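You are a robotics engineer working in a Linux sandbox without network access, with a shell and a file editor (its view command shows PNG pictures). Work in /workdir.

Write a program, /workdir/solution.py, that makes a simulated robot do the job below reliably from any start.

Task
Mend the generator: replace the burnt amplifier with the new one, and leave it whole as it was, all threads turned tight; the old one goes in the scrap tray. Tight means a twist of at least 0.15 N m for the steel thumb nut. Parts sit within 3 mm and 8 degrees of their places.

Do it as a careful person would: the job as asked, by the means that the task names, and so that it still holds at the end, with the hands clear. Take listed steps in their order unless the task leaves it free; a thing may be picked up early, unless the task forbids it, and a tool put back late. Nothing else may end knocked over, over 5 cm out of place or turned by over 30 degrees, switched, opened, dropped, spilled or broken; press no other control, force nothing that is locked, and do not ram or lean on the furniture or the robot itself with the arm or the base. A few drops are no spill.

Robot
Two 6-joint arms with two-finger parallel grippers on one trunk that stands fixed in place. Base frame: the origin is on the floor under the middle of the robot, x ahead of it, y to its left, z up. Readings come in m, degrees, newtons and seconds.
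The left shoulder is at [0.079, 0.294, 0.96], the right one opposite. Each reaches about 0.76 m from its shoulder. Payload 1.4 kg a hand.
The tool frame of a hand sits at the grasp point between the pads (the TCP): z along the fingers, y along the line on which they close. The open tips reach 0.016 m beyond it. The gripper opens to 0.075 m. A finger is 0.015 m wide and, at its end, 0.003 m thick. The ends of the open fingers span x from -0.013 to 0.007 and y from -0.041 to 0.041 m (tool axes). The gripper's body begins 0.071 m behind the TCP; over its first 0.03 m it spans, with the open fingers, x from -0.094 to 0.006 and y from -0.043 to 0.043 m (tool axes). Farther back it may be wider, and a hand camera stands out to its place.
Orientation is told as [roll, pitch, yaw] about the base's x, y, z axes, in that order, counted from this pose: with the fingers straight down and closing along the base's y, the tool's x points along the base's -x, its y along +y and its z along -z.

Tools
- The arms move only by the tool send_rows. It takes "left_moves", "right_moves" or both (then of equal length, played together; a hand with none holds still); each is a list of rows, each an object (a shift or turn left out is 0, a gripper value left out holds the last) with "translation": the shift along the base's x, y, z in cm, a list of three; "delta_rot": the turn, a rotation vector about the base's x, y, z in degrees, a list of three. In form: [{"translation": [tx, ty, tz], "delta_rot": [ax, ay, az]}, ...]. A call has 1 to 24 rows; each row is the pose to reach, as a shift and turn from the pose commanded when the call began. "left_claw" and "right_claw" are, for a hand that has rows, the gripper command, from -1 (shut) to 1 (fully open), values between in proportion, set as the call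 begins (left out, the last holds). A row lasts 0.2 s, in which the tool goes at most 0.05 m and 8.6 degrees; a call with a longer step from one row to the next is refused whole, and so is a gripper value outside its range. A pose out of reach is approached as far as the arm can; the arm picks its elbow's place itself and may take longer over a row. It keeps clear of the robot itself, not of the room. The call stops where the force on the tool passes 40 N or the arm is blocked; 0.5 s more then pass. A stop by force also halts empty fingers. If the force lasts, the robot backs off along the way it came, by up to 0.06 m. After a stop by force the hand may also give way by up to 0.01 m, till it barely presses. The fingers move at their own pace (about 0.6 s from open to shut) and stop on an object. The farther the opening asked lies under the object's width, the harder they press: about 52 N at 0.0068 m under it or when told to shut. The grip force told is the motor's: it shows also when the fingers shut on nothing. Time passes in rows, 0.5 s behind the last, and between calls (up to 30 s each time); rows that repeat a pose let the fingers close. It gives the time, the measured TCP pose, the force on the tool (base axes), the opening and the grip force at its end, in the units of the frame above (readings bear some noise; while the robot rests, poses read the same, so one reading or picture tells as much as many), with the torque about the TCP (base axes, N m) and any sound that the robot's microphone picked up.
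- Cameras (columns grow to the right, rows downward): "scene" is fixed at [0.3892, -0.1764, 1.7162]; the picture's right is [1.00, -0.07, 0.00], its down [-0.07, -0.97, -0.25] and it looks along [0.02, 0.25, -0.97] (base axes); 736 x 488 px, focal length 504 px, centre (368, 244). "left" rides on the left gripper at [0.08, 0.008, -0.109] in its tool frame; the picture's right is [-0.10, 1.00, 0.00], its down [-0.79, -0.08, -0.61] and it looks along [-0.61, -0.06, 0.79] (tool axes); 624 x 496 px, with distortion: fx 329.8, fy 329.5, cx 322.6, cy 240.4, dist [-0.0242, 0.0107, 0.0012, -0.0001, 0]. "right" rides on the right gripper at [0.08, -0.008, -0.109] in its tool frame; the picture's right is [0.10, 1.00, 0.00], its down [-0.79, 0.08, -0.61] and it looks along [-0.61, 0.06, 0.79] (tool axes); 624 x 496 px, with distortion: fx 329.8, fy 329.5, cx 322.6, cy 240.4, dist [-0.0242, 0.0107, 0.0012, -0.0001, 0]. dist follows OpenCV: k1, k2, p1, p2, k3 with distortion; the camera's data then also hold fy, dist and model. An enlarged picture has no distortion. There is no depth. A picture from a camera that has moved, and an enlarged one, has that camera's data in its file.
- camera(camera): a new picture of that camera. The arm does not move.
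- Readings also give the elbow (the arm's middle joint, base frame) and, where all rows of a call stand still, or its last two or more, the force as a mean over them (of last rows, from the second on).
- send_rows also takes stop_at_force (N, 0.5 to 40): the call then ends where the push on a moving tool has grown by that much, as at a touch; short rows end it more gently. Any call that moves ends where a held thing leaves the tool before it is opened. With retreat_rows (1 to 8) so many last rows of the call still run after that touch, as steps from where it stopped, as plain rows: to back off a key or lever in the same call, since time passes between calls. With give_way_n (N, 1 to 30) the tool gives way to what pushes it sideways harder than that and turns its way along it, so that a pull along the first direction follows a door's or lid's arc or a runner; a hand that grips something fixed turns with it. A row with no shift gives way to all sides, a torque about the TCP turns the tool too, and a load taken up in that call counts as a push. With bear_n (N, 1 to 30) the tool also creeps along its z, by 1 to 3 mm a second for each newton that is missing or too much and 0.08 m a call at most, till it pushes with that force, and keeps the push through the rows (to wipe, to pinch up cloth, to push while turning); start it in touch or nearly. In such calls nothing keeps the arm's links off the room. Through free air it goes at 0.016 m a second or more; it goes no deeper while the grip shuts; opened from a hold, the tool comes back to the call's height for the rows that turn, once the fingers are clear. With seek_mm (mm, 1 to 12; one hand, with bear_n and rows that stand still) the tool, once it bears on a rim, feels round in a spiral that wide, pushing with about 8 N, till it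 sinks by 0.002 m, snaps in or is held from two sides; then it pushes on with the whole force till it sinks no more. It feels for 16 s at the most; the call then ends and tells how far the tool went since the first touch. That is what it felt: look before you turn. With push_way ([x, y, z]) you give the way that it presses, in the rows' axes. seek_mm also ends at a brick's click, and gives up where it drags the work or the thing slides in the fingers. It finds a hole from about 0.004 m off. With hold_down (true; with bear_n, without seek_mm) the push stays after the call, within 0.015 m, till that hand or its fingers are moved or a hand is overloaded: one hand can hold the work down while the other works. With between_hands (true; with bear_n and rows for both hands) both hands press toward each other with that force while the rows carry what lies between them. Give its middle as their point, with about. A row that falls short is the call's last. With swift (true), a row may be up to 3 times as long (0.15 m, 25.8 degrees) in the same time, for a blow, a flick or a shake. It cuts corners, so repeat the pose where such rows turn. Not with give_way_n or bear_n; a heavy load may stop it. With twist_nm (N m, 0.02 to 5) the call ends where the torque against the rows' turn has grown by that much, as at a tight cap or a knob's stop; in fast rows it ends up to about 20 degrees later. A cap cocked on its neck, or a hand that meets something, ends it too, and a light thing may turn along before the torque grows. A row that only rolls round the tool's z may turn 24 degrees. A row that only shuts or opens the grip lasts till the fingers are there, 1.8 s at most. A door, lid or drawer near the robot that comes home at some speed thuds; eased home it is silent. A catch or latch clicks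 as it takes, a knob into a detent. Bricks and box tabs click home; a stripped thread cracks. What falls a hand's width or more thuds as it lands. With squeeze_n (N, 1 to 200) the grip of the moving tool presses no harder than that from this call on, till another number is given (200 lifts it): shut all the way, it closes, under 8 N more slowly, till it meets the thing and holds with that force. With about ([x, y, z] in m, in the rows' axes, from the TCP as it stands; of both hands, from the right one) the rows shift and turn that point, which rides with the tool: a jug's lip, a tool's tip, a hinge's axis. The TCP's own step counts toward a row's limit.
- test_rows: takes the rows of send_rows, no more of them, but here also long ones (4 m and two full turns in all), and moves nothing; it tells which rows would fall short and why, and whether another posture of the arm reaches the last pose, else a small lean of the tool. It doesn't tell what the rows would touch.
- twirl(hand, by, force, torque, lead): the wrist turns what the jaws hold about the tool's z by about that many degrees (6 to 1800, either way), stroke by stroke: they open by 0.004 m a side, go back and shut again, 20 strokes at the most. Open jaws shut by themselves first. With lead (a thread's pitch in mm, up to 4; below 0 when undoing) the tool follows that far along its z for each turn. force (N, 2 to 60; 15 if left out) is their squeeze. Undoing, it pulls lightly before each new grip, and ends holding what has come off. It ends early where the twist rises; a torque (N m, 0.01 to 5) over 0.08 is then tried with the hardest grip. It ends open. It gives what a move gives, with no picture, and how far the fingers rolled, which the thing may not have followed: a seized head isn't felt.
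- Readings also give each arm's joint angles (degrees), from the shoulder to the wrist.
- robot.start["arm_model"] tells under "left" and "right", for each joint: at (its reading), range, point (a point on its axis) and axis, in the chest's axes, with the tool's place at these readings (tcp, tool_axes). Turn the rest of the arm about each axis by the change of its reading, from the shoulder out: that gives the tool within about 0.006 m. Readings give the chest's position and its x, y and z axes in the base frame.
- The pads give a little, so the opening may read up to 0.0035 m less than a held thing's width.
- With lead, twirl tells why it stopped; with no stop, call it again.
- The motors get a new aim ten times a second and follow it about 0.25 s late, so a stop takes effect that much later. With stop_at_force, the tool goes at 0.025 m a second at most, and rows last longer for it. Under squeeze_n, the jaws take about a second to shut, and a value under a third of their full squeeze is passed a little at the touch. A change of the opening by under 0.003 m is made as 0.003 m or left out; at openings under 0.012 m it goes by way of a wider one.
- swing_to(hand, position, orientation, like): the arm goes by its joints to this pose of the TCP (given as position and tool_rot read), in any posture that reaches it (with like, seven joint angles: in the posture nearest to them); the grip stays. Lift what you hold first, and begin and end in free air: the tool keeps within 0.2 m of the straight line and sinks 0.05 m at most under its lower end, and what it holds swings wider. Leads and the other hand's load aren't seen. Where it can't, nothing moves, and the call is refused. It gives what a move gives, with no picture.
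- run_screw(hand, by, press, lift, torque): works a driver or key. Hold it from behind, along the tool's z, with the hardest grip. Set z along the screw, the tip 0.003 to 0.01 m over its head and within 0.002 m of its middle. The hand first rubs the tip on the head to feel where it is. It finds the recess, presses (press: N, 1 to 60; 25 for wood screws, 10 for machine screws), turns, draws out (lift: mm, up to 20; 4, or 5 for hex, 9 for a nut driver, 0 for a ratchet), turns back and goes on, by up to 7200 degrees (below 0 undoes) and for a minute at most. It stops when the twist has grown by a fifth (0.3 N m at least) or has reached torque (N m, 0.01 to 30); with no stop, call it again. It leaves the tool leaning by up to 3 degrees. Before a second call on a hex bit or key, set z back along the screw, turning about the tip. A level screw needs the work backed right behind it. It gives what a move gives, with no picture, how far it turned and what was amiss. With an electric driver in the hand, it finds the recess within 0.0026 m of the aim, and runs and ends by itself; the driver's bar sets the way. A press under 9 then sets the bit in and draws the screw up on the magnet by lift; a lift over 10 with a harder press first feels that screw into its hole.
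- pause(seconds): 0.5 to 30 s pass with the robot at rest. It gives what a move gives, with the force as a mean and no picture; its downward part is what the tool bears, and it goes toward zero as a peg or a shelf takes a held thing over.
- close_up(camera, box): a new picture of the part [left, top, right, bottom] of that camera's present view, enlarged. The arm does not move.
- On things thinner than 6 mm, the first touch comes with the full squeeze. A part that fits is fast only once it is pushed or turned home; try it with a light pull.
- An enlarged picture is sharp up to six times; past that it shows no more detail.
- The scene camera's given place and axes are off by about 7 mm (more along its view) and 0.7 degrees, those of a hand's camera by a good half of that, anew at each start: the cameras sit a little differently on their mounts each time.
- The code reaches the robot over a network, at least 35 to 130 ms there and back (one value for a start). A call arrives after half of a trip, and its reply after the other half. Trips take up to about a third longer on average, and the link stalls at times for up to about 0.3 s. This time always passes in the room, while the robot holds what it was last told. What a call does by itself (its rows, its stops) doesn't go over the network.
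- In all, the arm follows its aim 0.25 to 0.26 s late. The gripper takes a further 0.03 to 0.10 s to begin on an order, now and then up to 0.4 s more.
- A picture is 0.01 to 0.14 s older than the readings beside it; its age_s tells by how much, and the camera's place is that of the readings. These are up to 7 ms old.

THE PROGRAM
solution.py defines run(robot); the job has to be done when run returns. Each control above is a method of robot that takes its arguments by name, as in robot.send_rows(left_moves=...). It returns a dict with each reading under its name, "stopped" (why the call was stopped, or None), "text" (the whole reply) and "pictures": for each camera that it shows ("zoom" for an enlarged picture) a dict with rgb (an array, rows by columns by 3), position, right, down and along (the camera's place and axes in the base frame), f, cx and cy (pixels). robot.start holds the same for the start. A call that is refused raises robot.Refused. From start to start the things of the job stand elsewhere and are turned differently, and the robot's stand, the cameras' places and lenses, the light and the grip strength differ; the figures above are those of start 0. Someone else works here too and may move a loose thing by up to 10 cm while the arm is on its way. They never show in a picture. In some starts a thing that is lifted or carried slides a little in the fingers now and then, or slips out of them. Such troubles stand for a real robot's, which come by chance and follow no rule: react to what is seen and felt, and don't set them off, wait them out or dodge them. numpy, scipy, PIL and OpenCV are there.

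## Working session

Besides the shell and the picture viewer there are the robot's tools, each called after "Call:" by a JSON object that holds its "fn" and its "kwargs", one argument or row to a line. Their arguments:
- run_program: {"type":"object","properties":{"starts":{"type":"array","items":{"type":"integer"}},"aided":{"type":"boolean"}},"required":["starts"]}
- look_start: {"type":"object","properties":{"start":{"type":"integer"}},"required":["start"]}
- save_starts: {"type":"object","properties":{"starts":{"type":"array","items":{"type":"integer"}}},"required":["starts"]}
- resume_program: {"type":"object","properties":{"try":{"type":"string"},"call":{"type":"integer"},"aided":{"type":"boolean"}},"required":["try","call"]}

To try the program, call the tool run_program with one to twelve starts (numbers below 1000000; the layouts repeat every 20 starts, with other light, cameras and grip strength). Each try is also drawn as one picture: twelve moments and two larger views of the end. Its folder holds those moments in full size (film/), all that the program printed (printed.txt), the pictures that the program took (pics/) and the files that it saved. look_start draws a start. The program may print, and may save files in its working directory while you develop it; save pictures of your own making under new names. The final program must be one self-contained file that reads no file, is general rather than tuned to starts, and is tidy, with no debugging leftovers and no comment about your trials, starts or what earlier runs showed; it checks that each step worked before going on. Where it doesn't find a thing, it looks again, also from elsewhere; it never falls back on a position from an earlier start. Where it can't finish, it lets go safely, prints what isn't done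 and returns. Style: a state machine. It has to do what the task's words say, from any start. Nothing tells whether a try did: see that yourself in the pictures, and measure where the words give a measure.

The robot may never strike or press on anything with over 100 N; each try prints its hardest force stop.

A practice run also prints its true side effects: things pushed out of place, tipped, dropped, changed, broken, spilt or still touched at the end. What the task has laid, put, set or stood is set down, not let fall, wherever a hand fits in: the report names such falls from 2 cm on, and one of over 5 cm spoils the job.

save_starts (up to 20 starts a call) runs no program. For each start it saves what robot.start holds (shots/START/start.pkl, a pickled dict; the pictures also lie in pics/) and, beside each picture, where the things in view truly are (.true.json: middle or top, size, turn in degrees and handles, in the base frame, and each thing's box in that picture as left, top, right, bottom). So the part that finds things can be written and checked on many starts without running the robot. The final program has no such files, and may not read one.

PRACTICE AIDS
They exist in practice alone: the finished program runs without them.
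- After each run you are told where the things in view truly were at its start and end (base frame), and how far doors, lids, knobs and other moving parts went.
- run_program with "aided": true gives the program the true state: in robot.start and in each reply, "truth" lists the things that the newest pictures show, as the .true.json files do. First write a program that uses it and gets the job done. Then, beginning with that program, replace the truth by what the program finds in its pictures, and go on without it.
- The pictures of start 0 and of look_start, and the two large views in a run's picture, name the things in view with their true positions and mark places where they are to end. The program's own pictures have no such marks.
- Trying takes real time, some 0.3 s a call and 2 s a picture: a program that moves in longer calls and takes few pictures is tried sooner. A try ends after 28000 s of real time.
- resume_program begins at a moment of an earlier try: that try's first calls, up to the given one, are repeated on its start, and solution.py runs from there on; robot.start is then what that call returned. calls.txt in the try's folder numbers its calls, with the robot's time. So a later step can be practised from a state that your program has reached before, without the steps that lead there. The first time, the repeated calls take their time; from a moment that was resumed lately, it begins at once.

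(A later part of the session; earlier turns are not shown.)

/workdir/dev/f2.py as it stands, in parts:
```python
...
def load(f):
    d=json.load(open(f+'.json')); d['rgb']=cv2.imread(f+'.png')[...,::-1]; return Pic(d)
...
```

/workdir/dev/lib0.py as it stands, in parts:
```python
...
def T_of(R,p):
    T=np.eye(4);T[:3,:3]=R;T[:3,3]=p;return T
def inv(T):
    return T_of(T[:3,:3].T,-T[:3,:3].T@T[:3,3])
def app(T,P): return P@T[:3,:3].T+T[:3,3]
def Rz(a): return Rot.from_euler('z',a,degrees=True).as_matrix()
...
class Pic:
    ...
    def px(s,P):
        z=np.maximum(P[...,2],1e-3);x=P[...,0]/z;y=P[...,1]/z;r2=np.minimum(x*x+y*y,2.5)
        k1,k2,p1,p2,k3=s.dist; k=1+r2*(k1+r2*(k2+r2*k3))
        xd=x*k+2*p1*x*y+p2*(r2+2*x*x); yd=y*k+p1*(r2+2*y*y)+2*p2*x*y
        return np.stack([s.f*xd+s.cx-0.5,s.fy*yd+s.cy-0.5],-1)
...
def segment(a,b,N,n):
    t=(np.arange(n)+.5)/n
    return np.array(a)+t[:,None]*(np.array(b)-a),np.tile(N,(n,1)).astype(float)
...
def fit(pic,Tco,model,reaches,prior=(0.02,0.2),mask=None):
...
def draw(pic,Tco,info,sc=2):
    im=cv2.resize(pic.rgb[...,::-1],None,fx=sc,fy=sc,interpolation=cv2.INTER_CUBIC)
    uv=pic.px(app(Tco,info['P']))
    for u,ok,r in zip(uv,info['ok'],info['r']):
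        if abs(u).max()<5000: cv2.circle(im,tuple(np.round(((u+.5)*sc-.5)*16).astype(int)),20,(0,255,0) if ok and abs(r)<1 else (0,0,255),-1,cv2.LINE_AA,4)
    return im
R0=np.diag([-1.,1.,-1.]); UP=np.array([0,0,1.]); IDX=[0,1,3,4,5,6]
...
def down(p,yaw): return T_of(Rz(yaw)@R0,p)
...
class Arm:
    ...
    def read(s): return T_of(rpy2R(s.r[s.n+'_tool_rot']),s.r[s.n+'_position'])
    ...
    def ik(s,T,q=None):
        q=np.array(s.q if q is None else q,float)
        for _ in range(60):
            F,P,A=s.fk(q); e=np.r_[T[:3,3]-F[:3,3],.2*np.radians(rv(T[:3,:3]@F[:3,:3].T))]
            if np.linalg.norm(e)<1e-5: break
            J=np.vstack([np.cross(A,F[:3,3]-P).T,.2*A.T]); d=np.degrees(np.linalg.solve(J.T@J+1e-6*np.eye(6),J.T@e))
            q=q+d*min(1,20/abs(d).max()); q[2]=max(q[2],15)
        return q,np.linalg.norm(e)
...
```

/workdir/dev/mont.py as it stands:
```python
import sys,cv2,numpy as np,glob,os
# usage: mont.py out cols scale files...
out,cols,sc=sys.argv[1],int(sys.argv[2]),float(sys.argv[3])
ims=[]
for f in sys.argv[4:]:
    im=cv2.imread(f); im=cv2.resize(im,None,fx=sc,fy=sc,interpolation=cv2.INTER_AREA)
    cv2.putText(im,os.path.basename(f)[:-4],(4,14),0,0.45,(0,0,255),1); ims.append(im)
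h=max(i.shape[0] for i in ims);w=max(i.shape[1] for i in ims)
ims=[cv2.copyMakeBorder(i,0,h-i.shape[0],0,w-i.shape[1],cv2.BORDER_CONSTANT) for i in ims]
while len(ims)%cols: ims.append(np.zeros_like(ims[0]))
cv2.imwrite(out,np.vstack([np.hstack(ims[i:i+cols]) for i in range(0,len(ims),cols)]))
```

View /workdir/view/m.png

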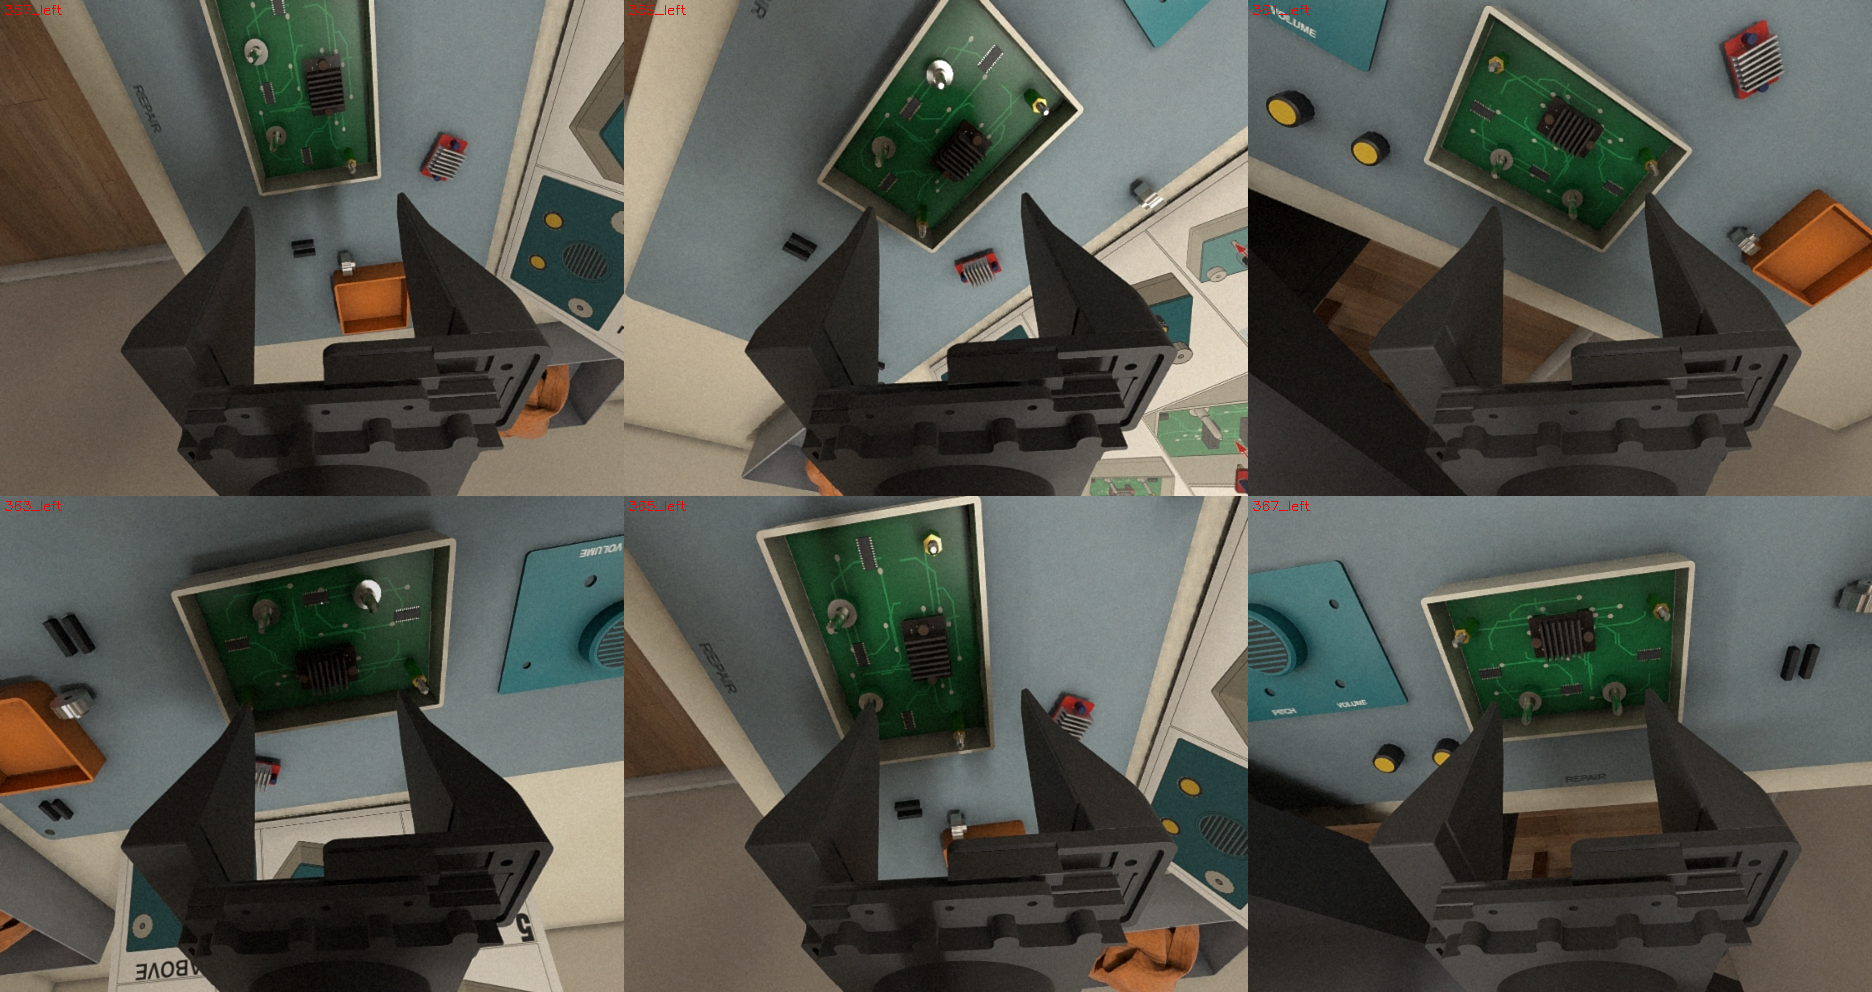

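```bash
cd /workdir && cat > dev/g1.py <<'EOF'
exec(open('dev/lib0.py').read())
out=pickle.load(open('runs/012_start15/cal.pkl','rb'))
Tbg=T_of(Rz(-45),[0.407,0.0885,.746])
BR=np.ones(3)/3
def rim(eye,a=.075,b=.052,w=.003,z=.036):
    out=[]
    for N,h,L in (((1,0,0),a,b-.006),((-1,0,0),a,b-.006),((0,1,0),b,a-.006),((0,-1,0),b,a-.006)):
        N=np.array(N,float);t=np.cross([0,0,1],N)
        out.append((*segment(N*h-t*L+[0,0,z],N*h+t*L+[0,0,z],N,int(L*400)),BR,'o'))
        out.append((*segment(N*(h-w)-t*L+[0,0,z],N*(h-w)+t*L+[0,0,z],-N,int(L*400)),BR,'i'))
    return np.vstack([o[0] for o in out]),np.vstack([o[1] for o in out]),np.vstack([np.tile(o[2],(len(o[0]),1)) for o in out]),np.concatenate([[o[3]]*len(o[0]) for o in out])
res=[]
for i,(r,c) in enumerate(out):
    pic=Pic(list(c['pictures'].values())[0] if i==6 else c['pictures']['left'])
    T=inv(pic.T)@Tbg
    T,inf=fit(pic,T,rim,[40,30,20,14,10,6,4,3,2,2],prior=(.03,.2))
    g=inf['ok']&(abs(inf['r'])<1)
    print(i,g.sum(),len(g),inf['r'][g].std(),[inf['r'][g&(inf['tag']==k)].mean() for k in 'oi'],inv(T)[:3,3]*1000)
    cv2.imwrite(f'view/r{i}.png',draw(pic,T,inf,1)); res.append((pic,T))
pickle.dump([(dict(rgb=p.rgb,f=p.f,fy=p.fy,cx=p.cx,cy=p.cy,dist=p.dist,right=p.T[:3,0],down=p.T[:3,1],along=p.T[:3,2],position=p.T[:3,3]),T) for p,T in res],open('dev/inside.pkl','wb'))
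EOF
python3 dev/g1.py && python3 dev/mont.py view/m.png 3 0.8 view/r[0-5].png
```

```text
0 134 180 0.07468635745933863 [np.float64(-0.13041207978351063), np.float64(-0.14264794010374302)] [-64.17  13.3  281.28]
1 163 180 0.14587572601930357 [np.float64(-0.19768380718121284), np.float64(-0.15015122575369388)] [-59.22 -60.09 242.54]
2 178 180 0.10196180394176399 [np.float64(-0.11260392247477294), np.float64(-0.1313841701378791)] [-40.26  73.53 247.84]
3 147 180 0.10047132845437268 [np.float64(-0.12619038709935437), np.float64(-0.09637874496192743)] [ -5.3  -89.74 221.5 ]
4 151 180 0.10592555614895763 [np.float64(-0.1355815262007929), np.float64(-0.11773388815536809)] [-81.53  28.68 214.83]
5 166 180 0.08640409305719543 [np.float64(-0.10706807243822582), np.float64(-0.11511269422785536)] [ 16.88  87.85 226.43]
6 180 180 0.11133915763953604 [np.float64(-0.13507429770397256), np.float64(-0.1506185903136529)] [  50.3  -273.91  902.98]
```

View /workdir/view/m.png

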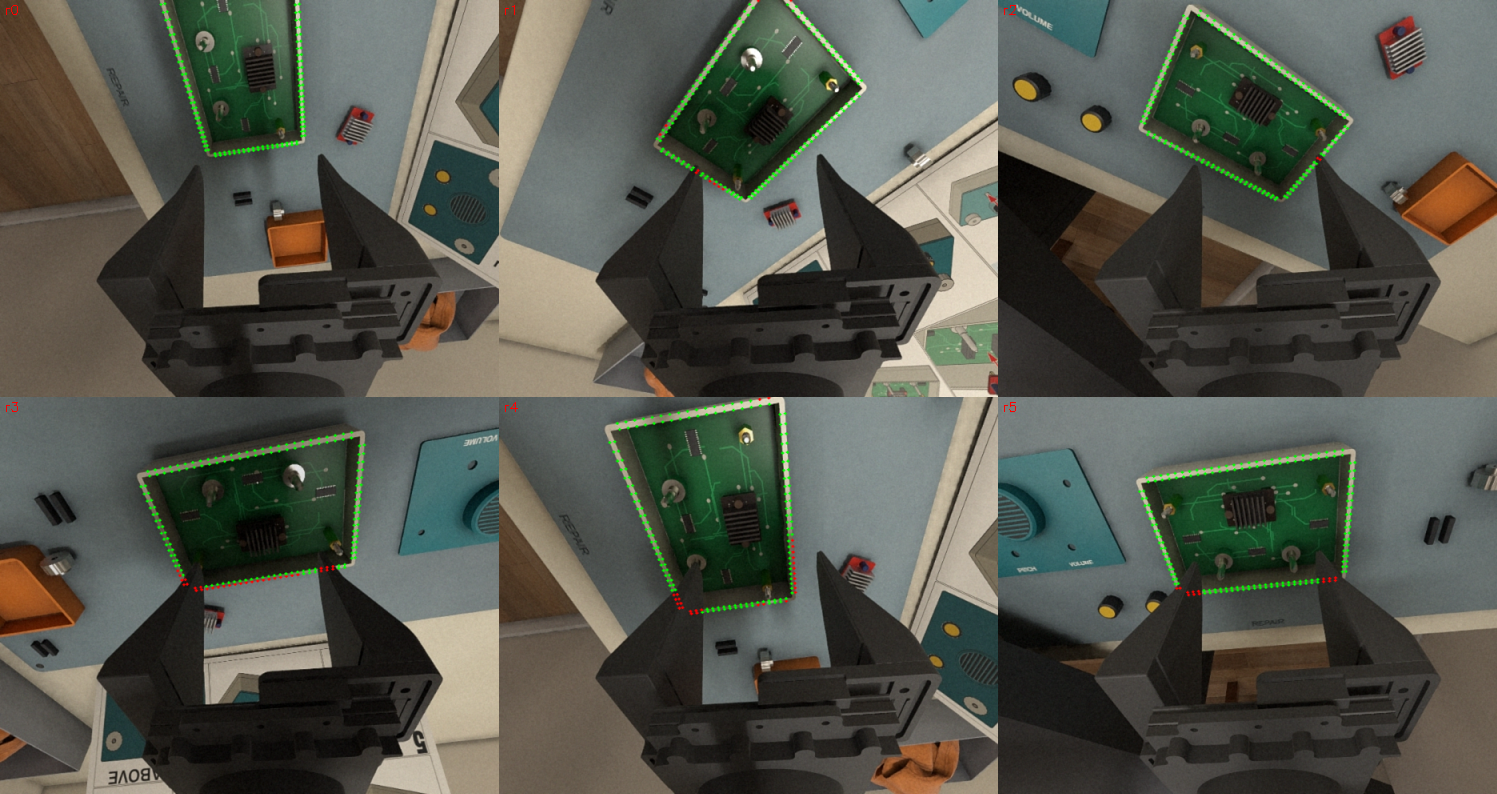

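```bash
cd /workdir && cat > dev/g2.py <<'EOF'
exec(open('dev/lib0.py').read())
D=pickle.load(open('dev/inside.pkl','rb'))
def rect(pic,T,c,z,half=.03,s=8000,yaw=0):
    g=(np.arange(int(2*half*s))+.5)/s-half
    P=np.stack(np.broadcast_arrays(g[None,:],-g[:,None],0),-1)@Rz(yaw).T+[c[0],c[1],z]
    uv=pic.px(app(T,P)).astype(np.float32)
    return cv2.remap(pic.rgb,uv[...,0],uv[...,1],cv2.INTER_CUBIC)
def grid(im,half=.03,s=8000):
    im=np.clip((im/255.)**.6*255,0,255).astype(np.uint8)[...,::-1].copy()
    for k in range(-30,31,10):
        p=int((k/1000+half)*s); im[p-1:p,::6]=(0,255,255); im[::6,p-1:p]=(0,255,255)
    return im
rows=[]
rows.append(np.hstack([grid(rect(Pic(D[i][0]),D[i][1],(0,.016),.0335)) for i in (6,2,4,5)]))
rows.append(np.hstack([grid(rect(Pic(D[i][0]),D[i][1],(0,.016),.0195)) for i in (6,2,4,5)]))
c=Rz(45)@np.array([.543-.407,.113-.0885,0])
rows.append(np.hstack([grid(rect(Pic(D[i][0]),D[i][1],c,z,yaw=154)) for i,z in ((0,.021),(2,.021),(0,.007),(2,.007))]))
cv2.imwrite('view/m.png',np.vstack(rows))
EOF
python3 dev/g2.py
```

```text
(no output)
```

View /workdir/view/m.png

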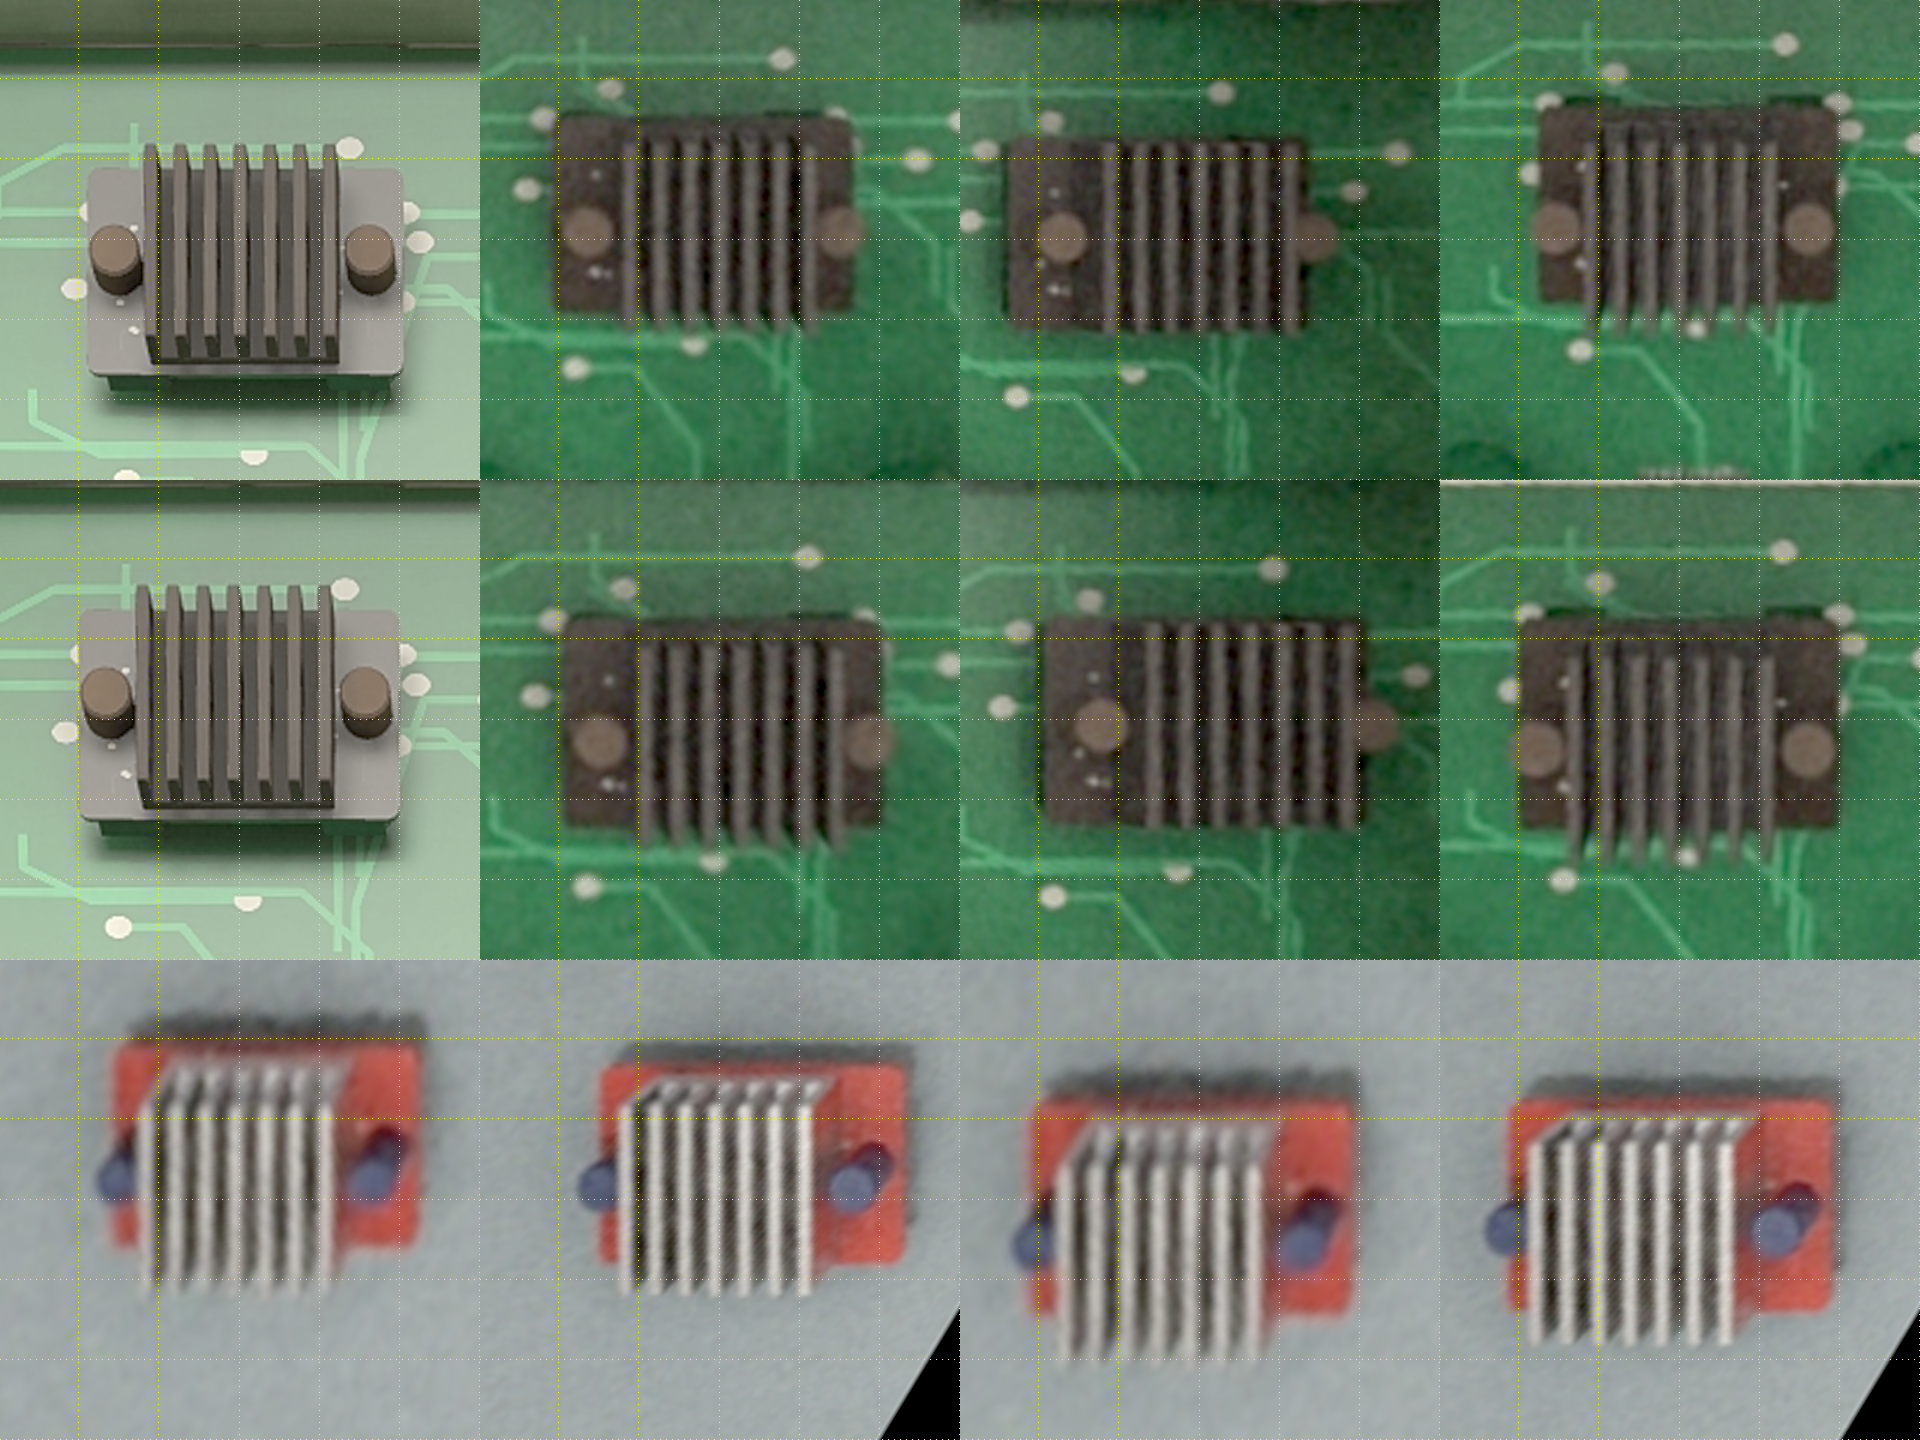

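```bash
cd /workdir && ls shots/0 shots/0/pics; cat > dev/g3.py <<'EOF'
exec(open('dev/lib0.py').read())
import json,glob
for s in range(20):
    th={}
    for f in glob.glob(f'shots/{s}/pics/*.true.json'):
        d=json.load(open(f)); d=d if isinstance(d,list) else d.get('things',d.get('truth'))
        for t in d:
            if 'centre' in t: th[t['name']]=t
    c=np.array(th.get('generator case',th.get('generator cover',{'centre':[np.nan]*3}))['centre'])
    o=f'{s:2d} gen {c[:2]} dL {np.hypot(c[0]-.06,c[1]-.3):.2f} '
    for n in ('amplifier','scrap tray','generator leaflet'):
        if n in th:
            p=np.array(th[n]['centre']); g=Rz(45)@(p-c)*1000
            o+=f'| {n[:3]} G({g[0]:.0f},{g[1]:.0f}) yaw {th[n]["yaw"]:.0f} '+(f'dL {np.hypot(p[0]-.06,p[1]-.3):.2f} dR {np.hypot(p[0]-.06,p[1]+.3):.2f} ' if n[0]!='g' else str(th[n]['size']))
        else: o+='| - '
    print(o)
m=pickle.load(open('shots/0/start.pkl','rb'))['arm_model']['left']
for k in m: print(k,m[k])
EOF
python3 dev/g3.py
```

```text
shots/0:
pics
start.pkl

shots/0/pics:
000_left.json
000_left.png
000_left.true.json
000_right.json
000_right.png
000_right.true.json
000_scene.json
000_scene.png
000_scene.true.json
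 0 gen [0.41 0.09] dL 0.41 | amp G(163,75) yaw -145 dL 0.58 dR 0.61 | scr G(245,-33) yaw 26 dL 0.64 dR 0.53 | gen G(16,318) yaw -52 [0.42, 0.193, 0.265]
 1 gen [0.37 0.12] dL 0.36 | amp G(-115,53) yaw -16 dL 0.27 dR 0.61 | scr G(165,74) yaw 30 dL 0.54 dR 0.60 | gen G(-86,310) yaw -40 [0.42, 0.193, 0.265]
 2 gen [0.34 0.09] dL 0.35 | amp G(208,-74) yaw 12 dL 0.55 dR 0.42 | scr G(153,62) yaw -161 dL 0.51 dR 0.54 | gen G(-99,313) yaw -43 [0.42, 0.193, 0.265]
 3 gen [0.48 0.16] dL 0.44 | amp G(89,-96) yaw 95 dL 0.49 dR 0.53 | - | gen G(7,314) yaw -40 [0.42, 0.193, 0.265]
 4 gen [0.48 0.16] dL 0.44 | amp G(93,-86) yaw 95 dL 0.50 dR 0.54 | scr G(136,53) yaw 43 dL 0.59 dR 0.68 | gen G(35,300) yaw -45 [0.42, 0.193, 0.265]
 5 gen [0.41 0.02] dL 0.45 | amp G(157,-76) yaw -36 dL 0.60 dR 0.43 | scr G(255,40) yaw -45 dL 0.70 dR 0.58 | gen G(-37,337) yaw -41 [0.42, 0.193, 0.265]
 6 gen [0.48 0.02] dL 0.50 | amp G(110,-115) yaw -130 dL 0.60 dR 0.44 | scr G(238,-43) yaw 86 dL 0.73 dR 0.57 | gen G(-100,293) yaw -44 [0.42, 0.193, 0.265]
 7 gen [0.37 0.19] dL 0.33 | amp G(168,47) yaw 36 dL 0.50 dR 0.62 | scr G(255,40) yaw -45 dL 0.58 dR 0.62 | gen G(8,339) yaw -48 [0.42, 0.193, 0.265]
 8 gen [0.44 0.19] dL 0.40 | amp G(226,-98) yaw 170 dL 0.58 dR 0.54 | scr G(214,14) yaw 167 dL 0.60 dR 0.65 | gen G(-42,310) yaw -47 [0.42, 0.193, 0.265]
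 9 gen [0.37 0.05] dL 0.40 | amp G(113,106) yaw 97 dL 0.53 dR 0.58 | scr G(214,-117) yaw -161 dL 0.61 dR 0.40 | gen G(-2,329) yaw -44 [0.42, 0.193, 0.265]
10 gen [0.41 0.02] dL 0.45 | amp G(57,127) yaw 171 dL 0.53 dR 0.60 | scr G(255,40) yaw -45 dL 0.70 dR 0.58 | gen G(57,325) yaw -45 [0.42, 0.193, 0.265]
11 gen [0.48 0.16] dL 0.44 | amp G(-127,88) yaw -22 dL 0.39 dR 0.72 | - | gen G(6,330) yaw -49 [0.42, 0.193, 0.265]
12 gen [0.41 0.09] dL 0.41 | amp G(153,45) yaw -57 dL 0.57 dR 0.58 | scr G(257,-33) yaw -155 dL 0.66 dR 0.54 | gen G(-30,330) yaw -51 [0.42, 0.193, 0.265]
13 gen [0.44 0.12] dL 0.42 | amp G(-81,-101) yaw 93 dL 0.32 dR 0.48 | scr G(255,40) yaw -45 dL 0.68 dR 0.65 | - 
14 gen [0.3  0.12] dL 0.30 | amp G(222,-40) yaw 115 dL 0.52 dR 0.44 | scr G(147,95) yaw -119 dL 0.46 dR 0.57 | gen G(18,338) yaw -56 [0.42, 0.193, 0.265]
15 gen [0.41 0.09] dL 0.41 | amp G(78,114) yaw 109 dL 0.52 dR 0.64 | scr G(255,40) yaw -45 dL 0.66 dR 0.60 | gen G(51,296) yaw -46 [0.42, 0.193, 0.265]
16 gen [0.48 0.02] dL 0.50 | amp G(-131,66) yaw -30 dL 0.40 dR 0.59 | scr G(153,70) yaw 176 dL 0.67 dR 0.63 | gen G(-36,306) yaw -44 [0.42, 0.193, 0.265]
17 gen [0.3  0.12] dL 0.30 | amp G(-30,100) yaw -50 dL 0.30 dR 0.59 | scr G(175,-124) yaw -61 dL 0.48 dR 0.35 | gen G(-73,330) yaw -50 [0.42, 0.193, 0.265]
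18 gen [0.41 0.09] dL 0.41 | amp G(33,107) yaw -153 dL 0.47 dR 0.63 | scr G(255,40) yaw -45 dL 0.66 dR 0.60 | gen G(28,332) yaw -48 [0.42, 0.193, 0.265]
19 gen [0.41 0.09] dL 0.41 | amp G(-95,-105) yaw 150 dL 0.30 dR 0.43 | scr G(255,40) yaw -45 dL 0.66 dR 0.60 | gen G(-16,325) yaw -54 [0.42, 0.193, 0.265]
at [17.54, 15.54, 0.0, 89.87, 75.53, 90.57, 17.45]
range [[-148.0, 173.0], [-88.0, 118.0], [0.0, 0.0], [2.0, 175.0], [-88.0, 88.0], [2.0, 178.0], [-118.0, 118.0]]
point [[0.06, 0.3, -0.0409], [0.0791, 0.2939, 0.0], [0.0791, 0.2939, 0.0], [0.1465, 0.2726, 0.2543], [0.3869, 0.1966, 0.2471], [0.4234, 0.1851, 0.1724], [0.3853, 0.1975, 0.1378]]
axis [[0.0, 0.0, -1.0], [0.3015, 0.9535, 0.0], [0.0, 0.0, 0.0], [0.3015, 0.9535, 0.0], [0.3015, 0.9535, 0.0], [0.9534, -0.3014, -0.0164], [0.0126, -0.0143, 0.9998]]
slides [False, False, False, False, False, False, False]
tcp [0.3397, 0.1995, 0.0074]
tool_axes [[-0.9999, 0.0016, 0.0127], [0.0017, 0.9999, 0.0143], [-0.0126, 0.0143, -0.9998]]
```

```bash
cd /workdir && cat > dev/g4.py <<'EOF'
exec(open('dev/lib0.py').read())
class Rb: start=pickle.load(open('shots/0/start.pkl','rb'))
L=Arm(Rb,'left',np.eye(4))
print('d   ; lean needed (about closing axis / radial) for yaw 0,30,45,60,90,110, elbow<=160')
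for d in (.46,.48,.5,.52,.55,.58,.6,.62,.64,.66,.68):
    o=[]
    for mode in (0,1):
      for yaw in (0,30,45,60,90,110):
        for a in range(0,70,3):
            R=Rz(yaw)@Rot.from_euler('y',-a,degrees=True).as_matrix()@R0 if mode==0 else Rot.from_euler('y',-a,degrees=True).as_matrix()@Rz(yaw)@R0
            q,e=L.ik(T_of(R,[.06+d,.3,.765]),np.array([0,60,120,0,90,yaw]))
            if e<1e-4 and q[2]<=160 and (q>L.lim[:,0]).all() and (q<L.lim[:,1]).all(): o.append(a);break
        else: o.append(-1)
    print(d,o[:6],o[6:])
for d in (.1,.15,.2,.25,.3,.4,.47):
  for z in (.765,.95):
    print(d,z,[np.round(L.ik(down([.06+d,.3,z],y),np.array([0,60,90,0,90,y]))[0]).tolist() for y in (0,90)])
EOF
python3 dev/g4.py
```

```text
d   ; lean needed (about closing axis / radial) for yaw 0,30,45,60,90,110, elbow<=160
0.46 [0, 0, 0, 0, 0, 0] [0, 0, 0, 0, 0, 0]
0.48 [0, 0, 0, 0, 0, 0] [0, 0, 0, 0, 0, 0]
0.5 [3, 3, 0, 0, 0, 0] [3, 3, 0, 0, 0, 0]
0.52 [9, 9, 6, 6, 0, 0] [9, 6, 6, 3, 0, 0]
0.55 [15, 15, 18, 18, -1, -1] [15, 15, 12, 12, 6, 3]
0.58 [24, 24, 27, 36, -1, -1] [24, 21, 21, 18, 12, 9]
0.6 [27, 30, 33, 45, -1, -1] [27, 27, 24, 24, 18, 15]
0.62 [33, 36, 42, 60, -1, -1] [33, 30, 30, 27, 24, 18]
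0.64 [36, 42, 48, -1, -1, -1] [36, 36, 36, 33, 27, 24]
0.66 [42, 48, 57, -1, -1, -1] [42, 42, 39, 39, 33, 30]
0.68 [48, 54, 66, -1, -1, -1] [48, 48, 45, 45, 39, 36]
0.1 0.765 [[0.0, -0.0, 164.0, 16.0, 90.0, 0.0], [-24.0, -9.0, 172.0, 18.0, 90.0, 66.0]]
0.1 0.95 [[0.0, -29.0, 133.0, 76.0, 90.0, 0.0], [-24.0, -38.0, 137.0, 81.0, 90.0, 66.0]]
0.15 0.765 [[0.0, 9.0, 153.0, 18.0, 90.0, 0.0], [-16.0, 2.0, 162.0, 16.0, 90.0, 74.0]]
0.15 0.95 [[0.0, -17.0, 126.0, 71.0, 90.0, 0.0], [-16.0, -26.0, 131.0, 75.0, 90.0, 74.0]]
0.2 0.765 [[0.0, 17.0, 141.0, 21.0, 90.0, 0.0], [-12.0, 11.0, 151.0, 18.0, 90.0, 78.0]]
0.2 0.95 [[0.0, -6.0, 117.0, 69.0, 90.0, 0.0], [-12.0, -15.0, 124.0, 70.0, 90.0, 78.0]]
0.25 0.765 [[0.0, 25.0, 129.0, 26.0, 90.0, 0.0], [-10.0, 19.0, 139.0, 22.0, 90.0, 80.0]]
0.25 0.95 [[0.0, 5.0, 106.0, 69.0, 90.0, 0.0], [-10.0, -4.0, 115.0, 69.0, 90.0, 80.0]]
0.3 0.765 [[0.0, 33.0, 115.0, 32.0, 90.0, 0.0], [-8.0, 27.0, 126.0, 27.0, 90.0, 82.0]]
0.3 0.95 [[0.0, 16.0, 93.0, 71.0, 90.0, 0.0], [-8.0, 7.0, 104.0, 69.0, 90.0, 82.0]]
0.4 0.765 [[-0.0, 50.0, 82.0, 47.0, 90.0, -0.0], [-6.0, 43.0, 97.0, 40.0, 90.0, 84.0]]
0.4 0.95 [[-0.0, 41.0, 55.0, 83.0, 90.0, -0.0], [-6.0, 30.0, 74.0, 76.0, 90.0, 84.0]]
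0.47 0.765 [[-0.0, 69.0, 46.0, 65.0, 90.0, -0.0], [-5.0, 57.0, 70.0, 53.0, 90.0, 85.0]]
0.47 0.95 [[-0.0, -2.0, 164.0, 672.0, 90.0, -0.0], [-5.0, 53.0, 35.0, 92.0, 90.0, 85.0]]
```

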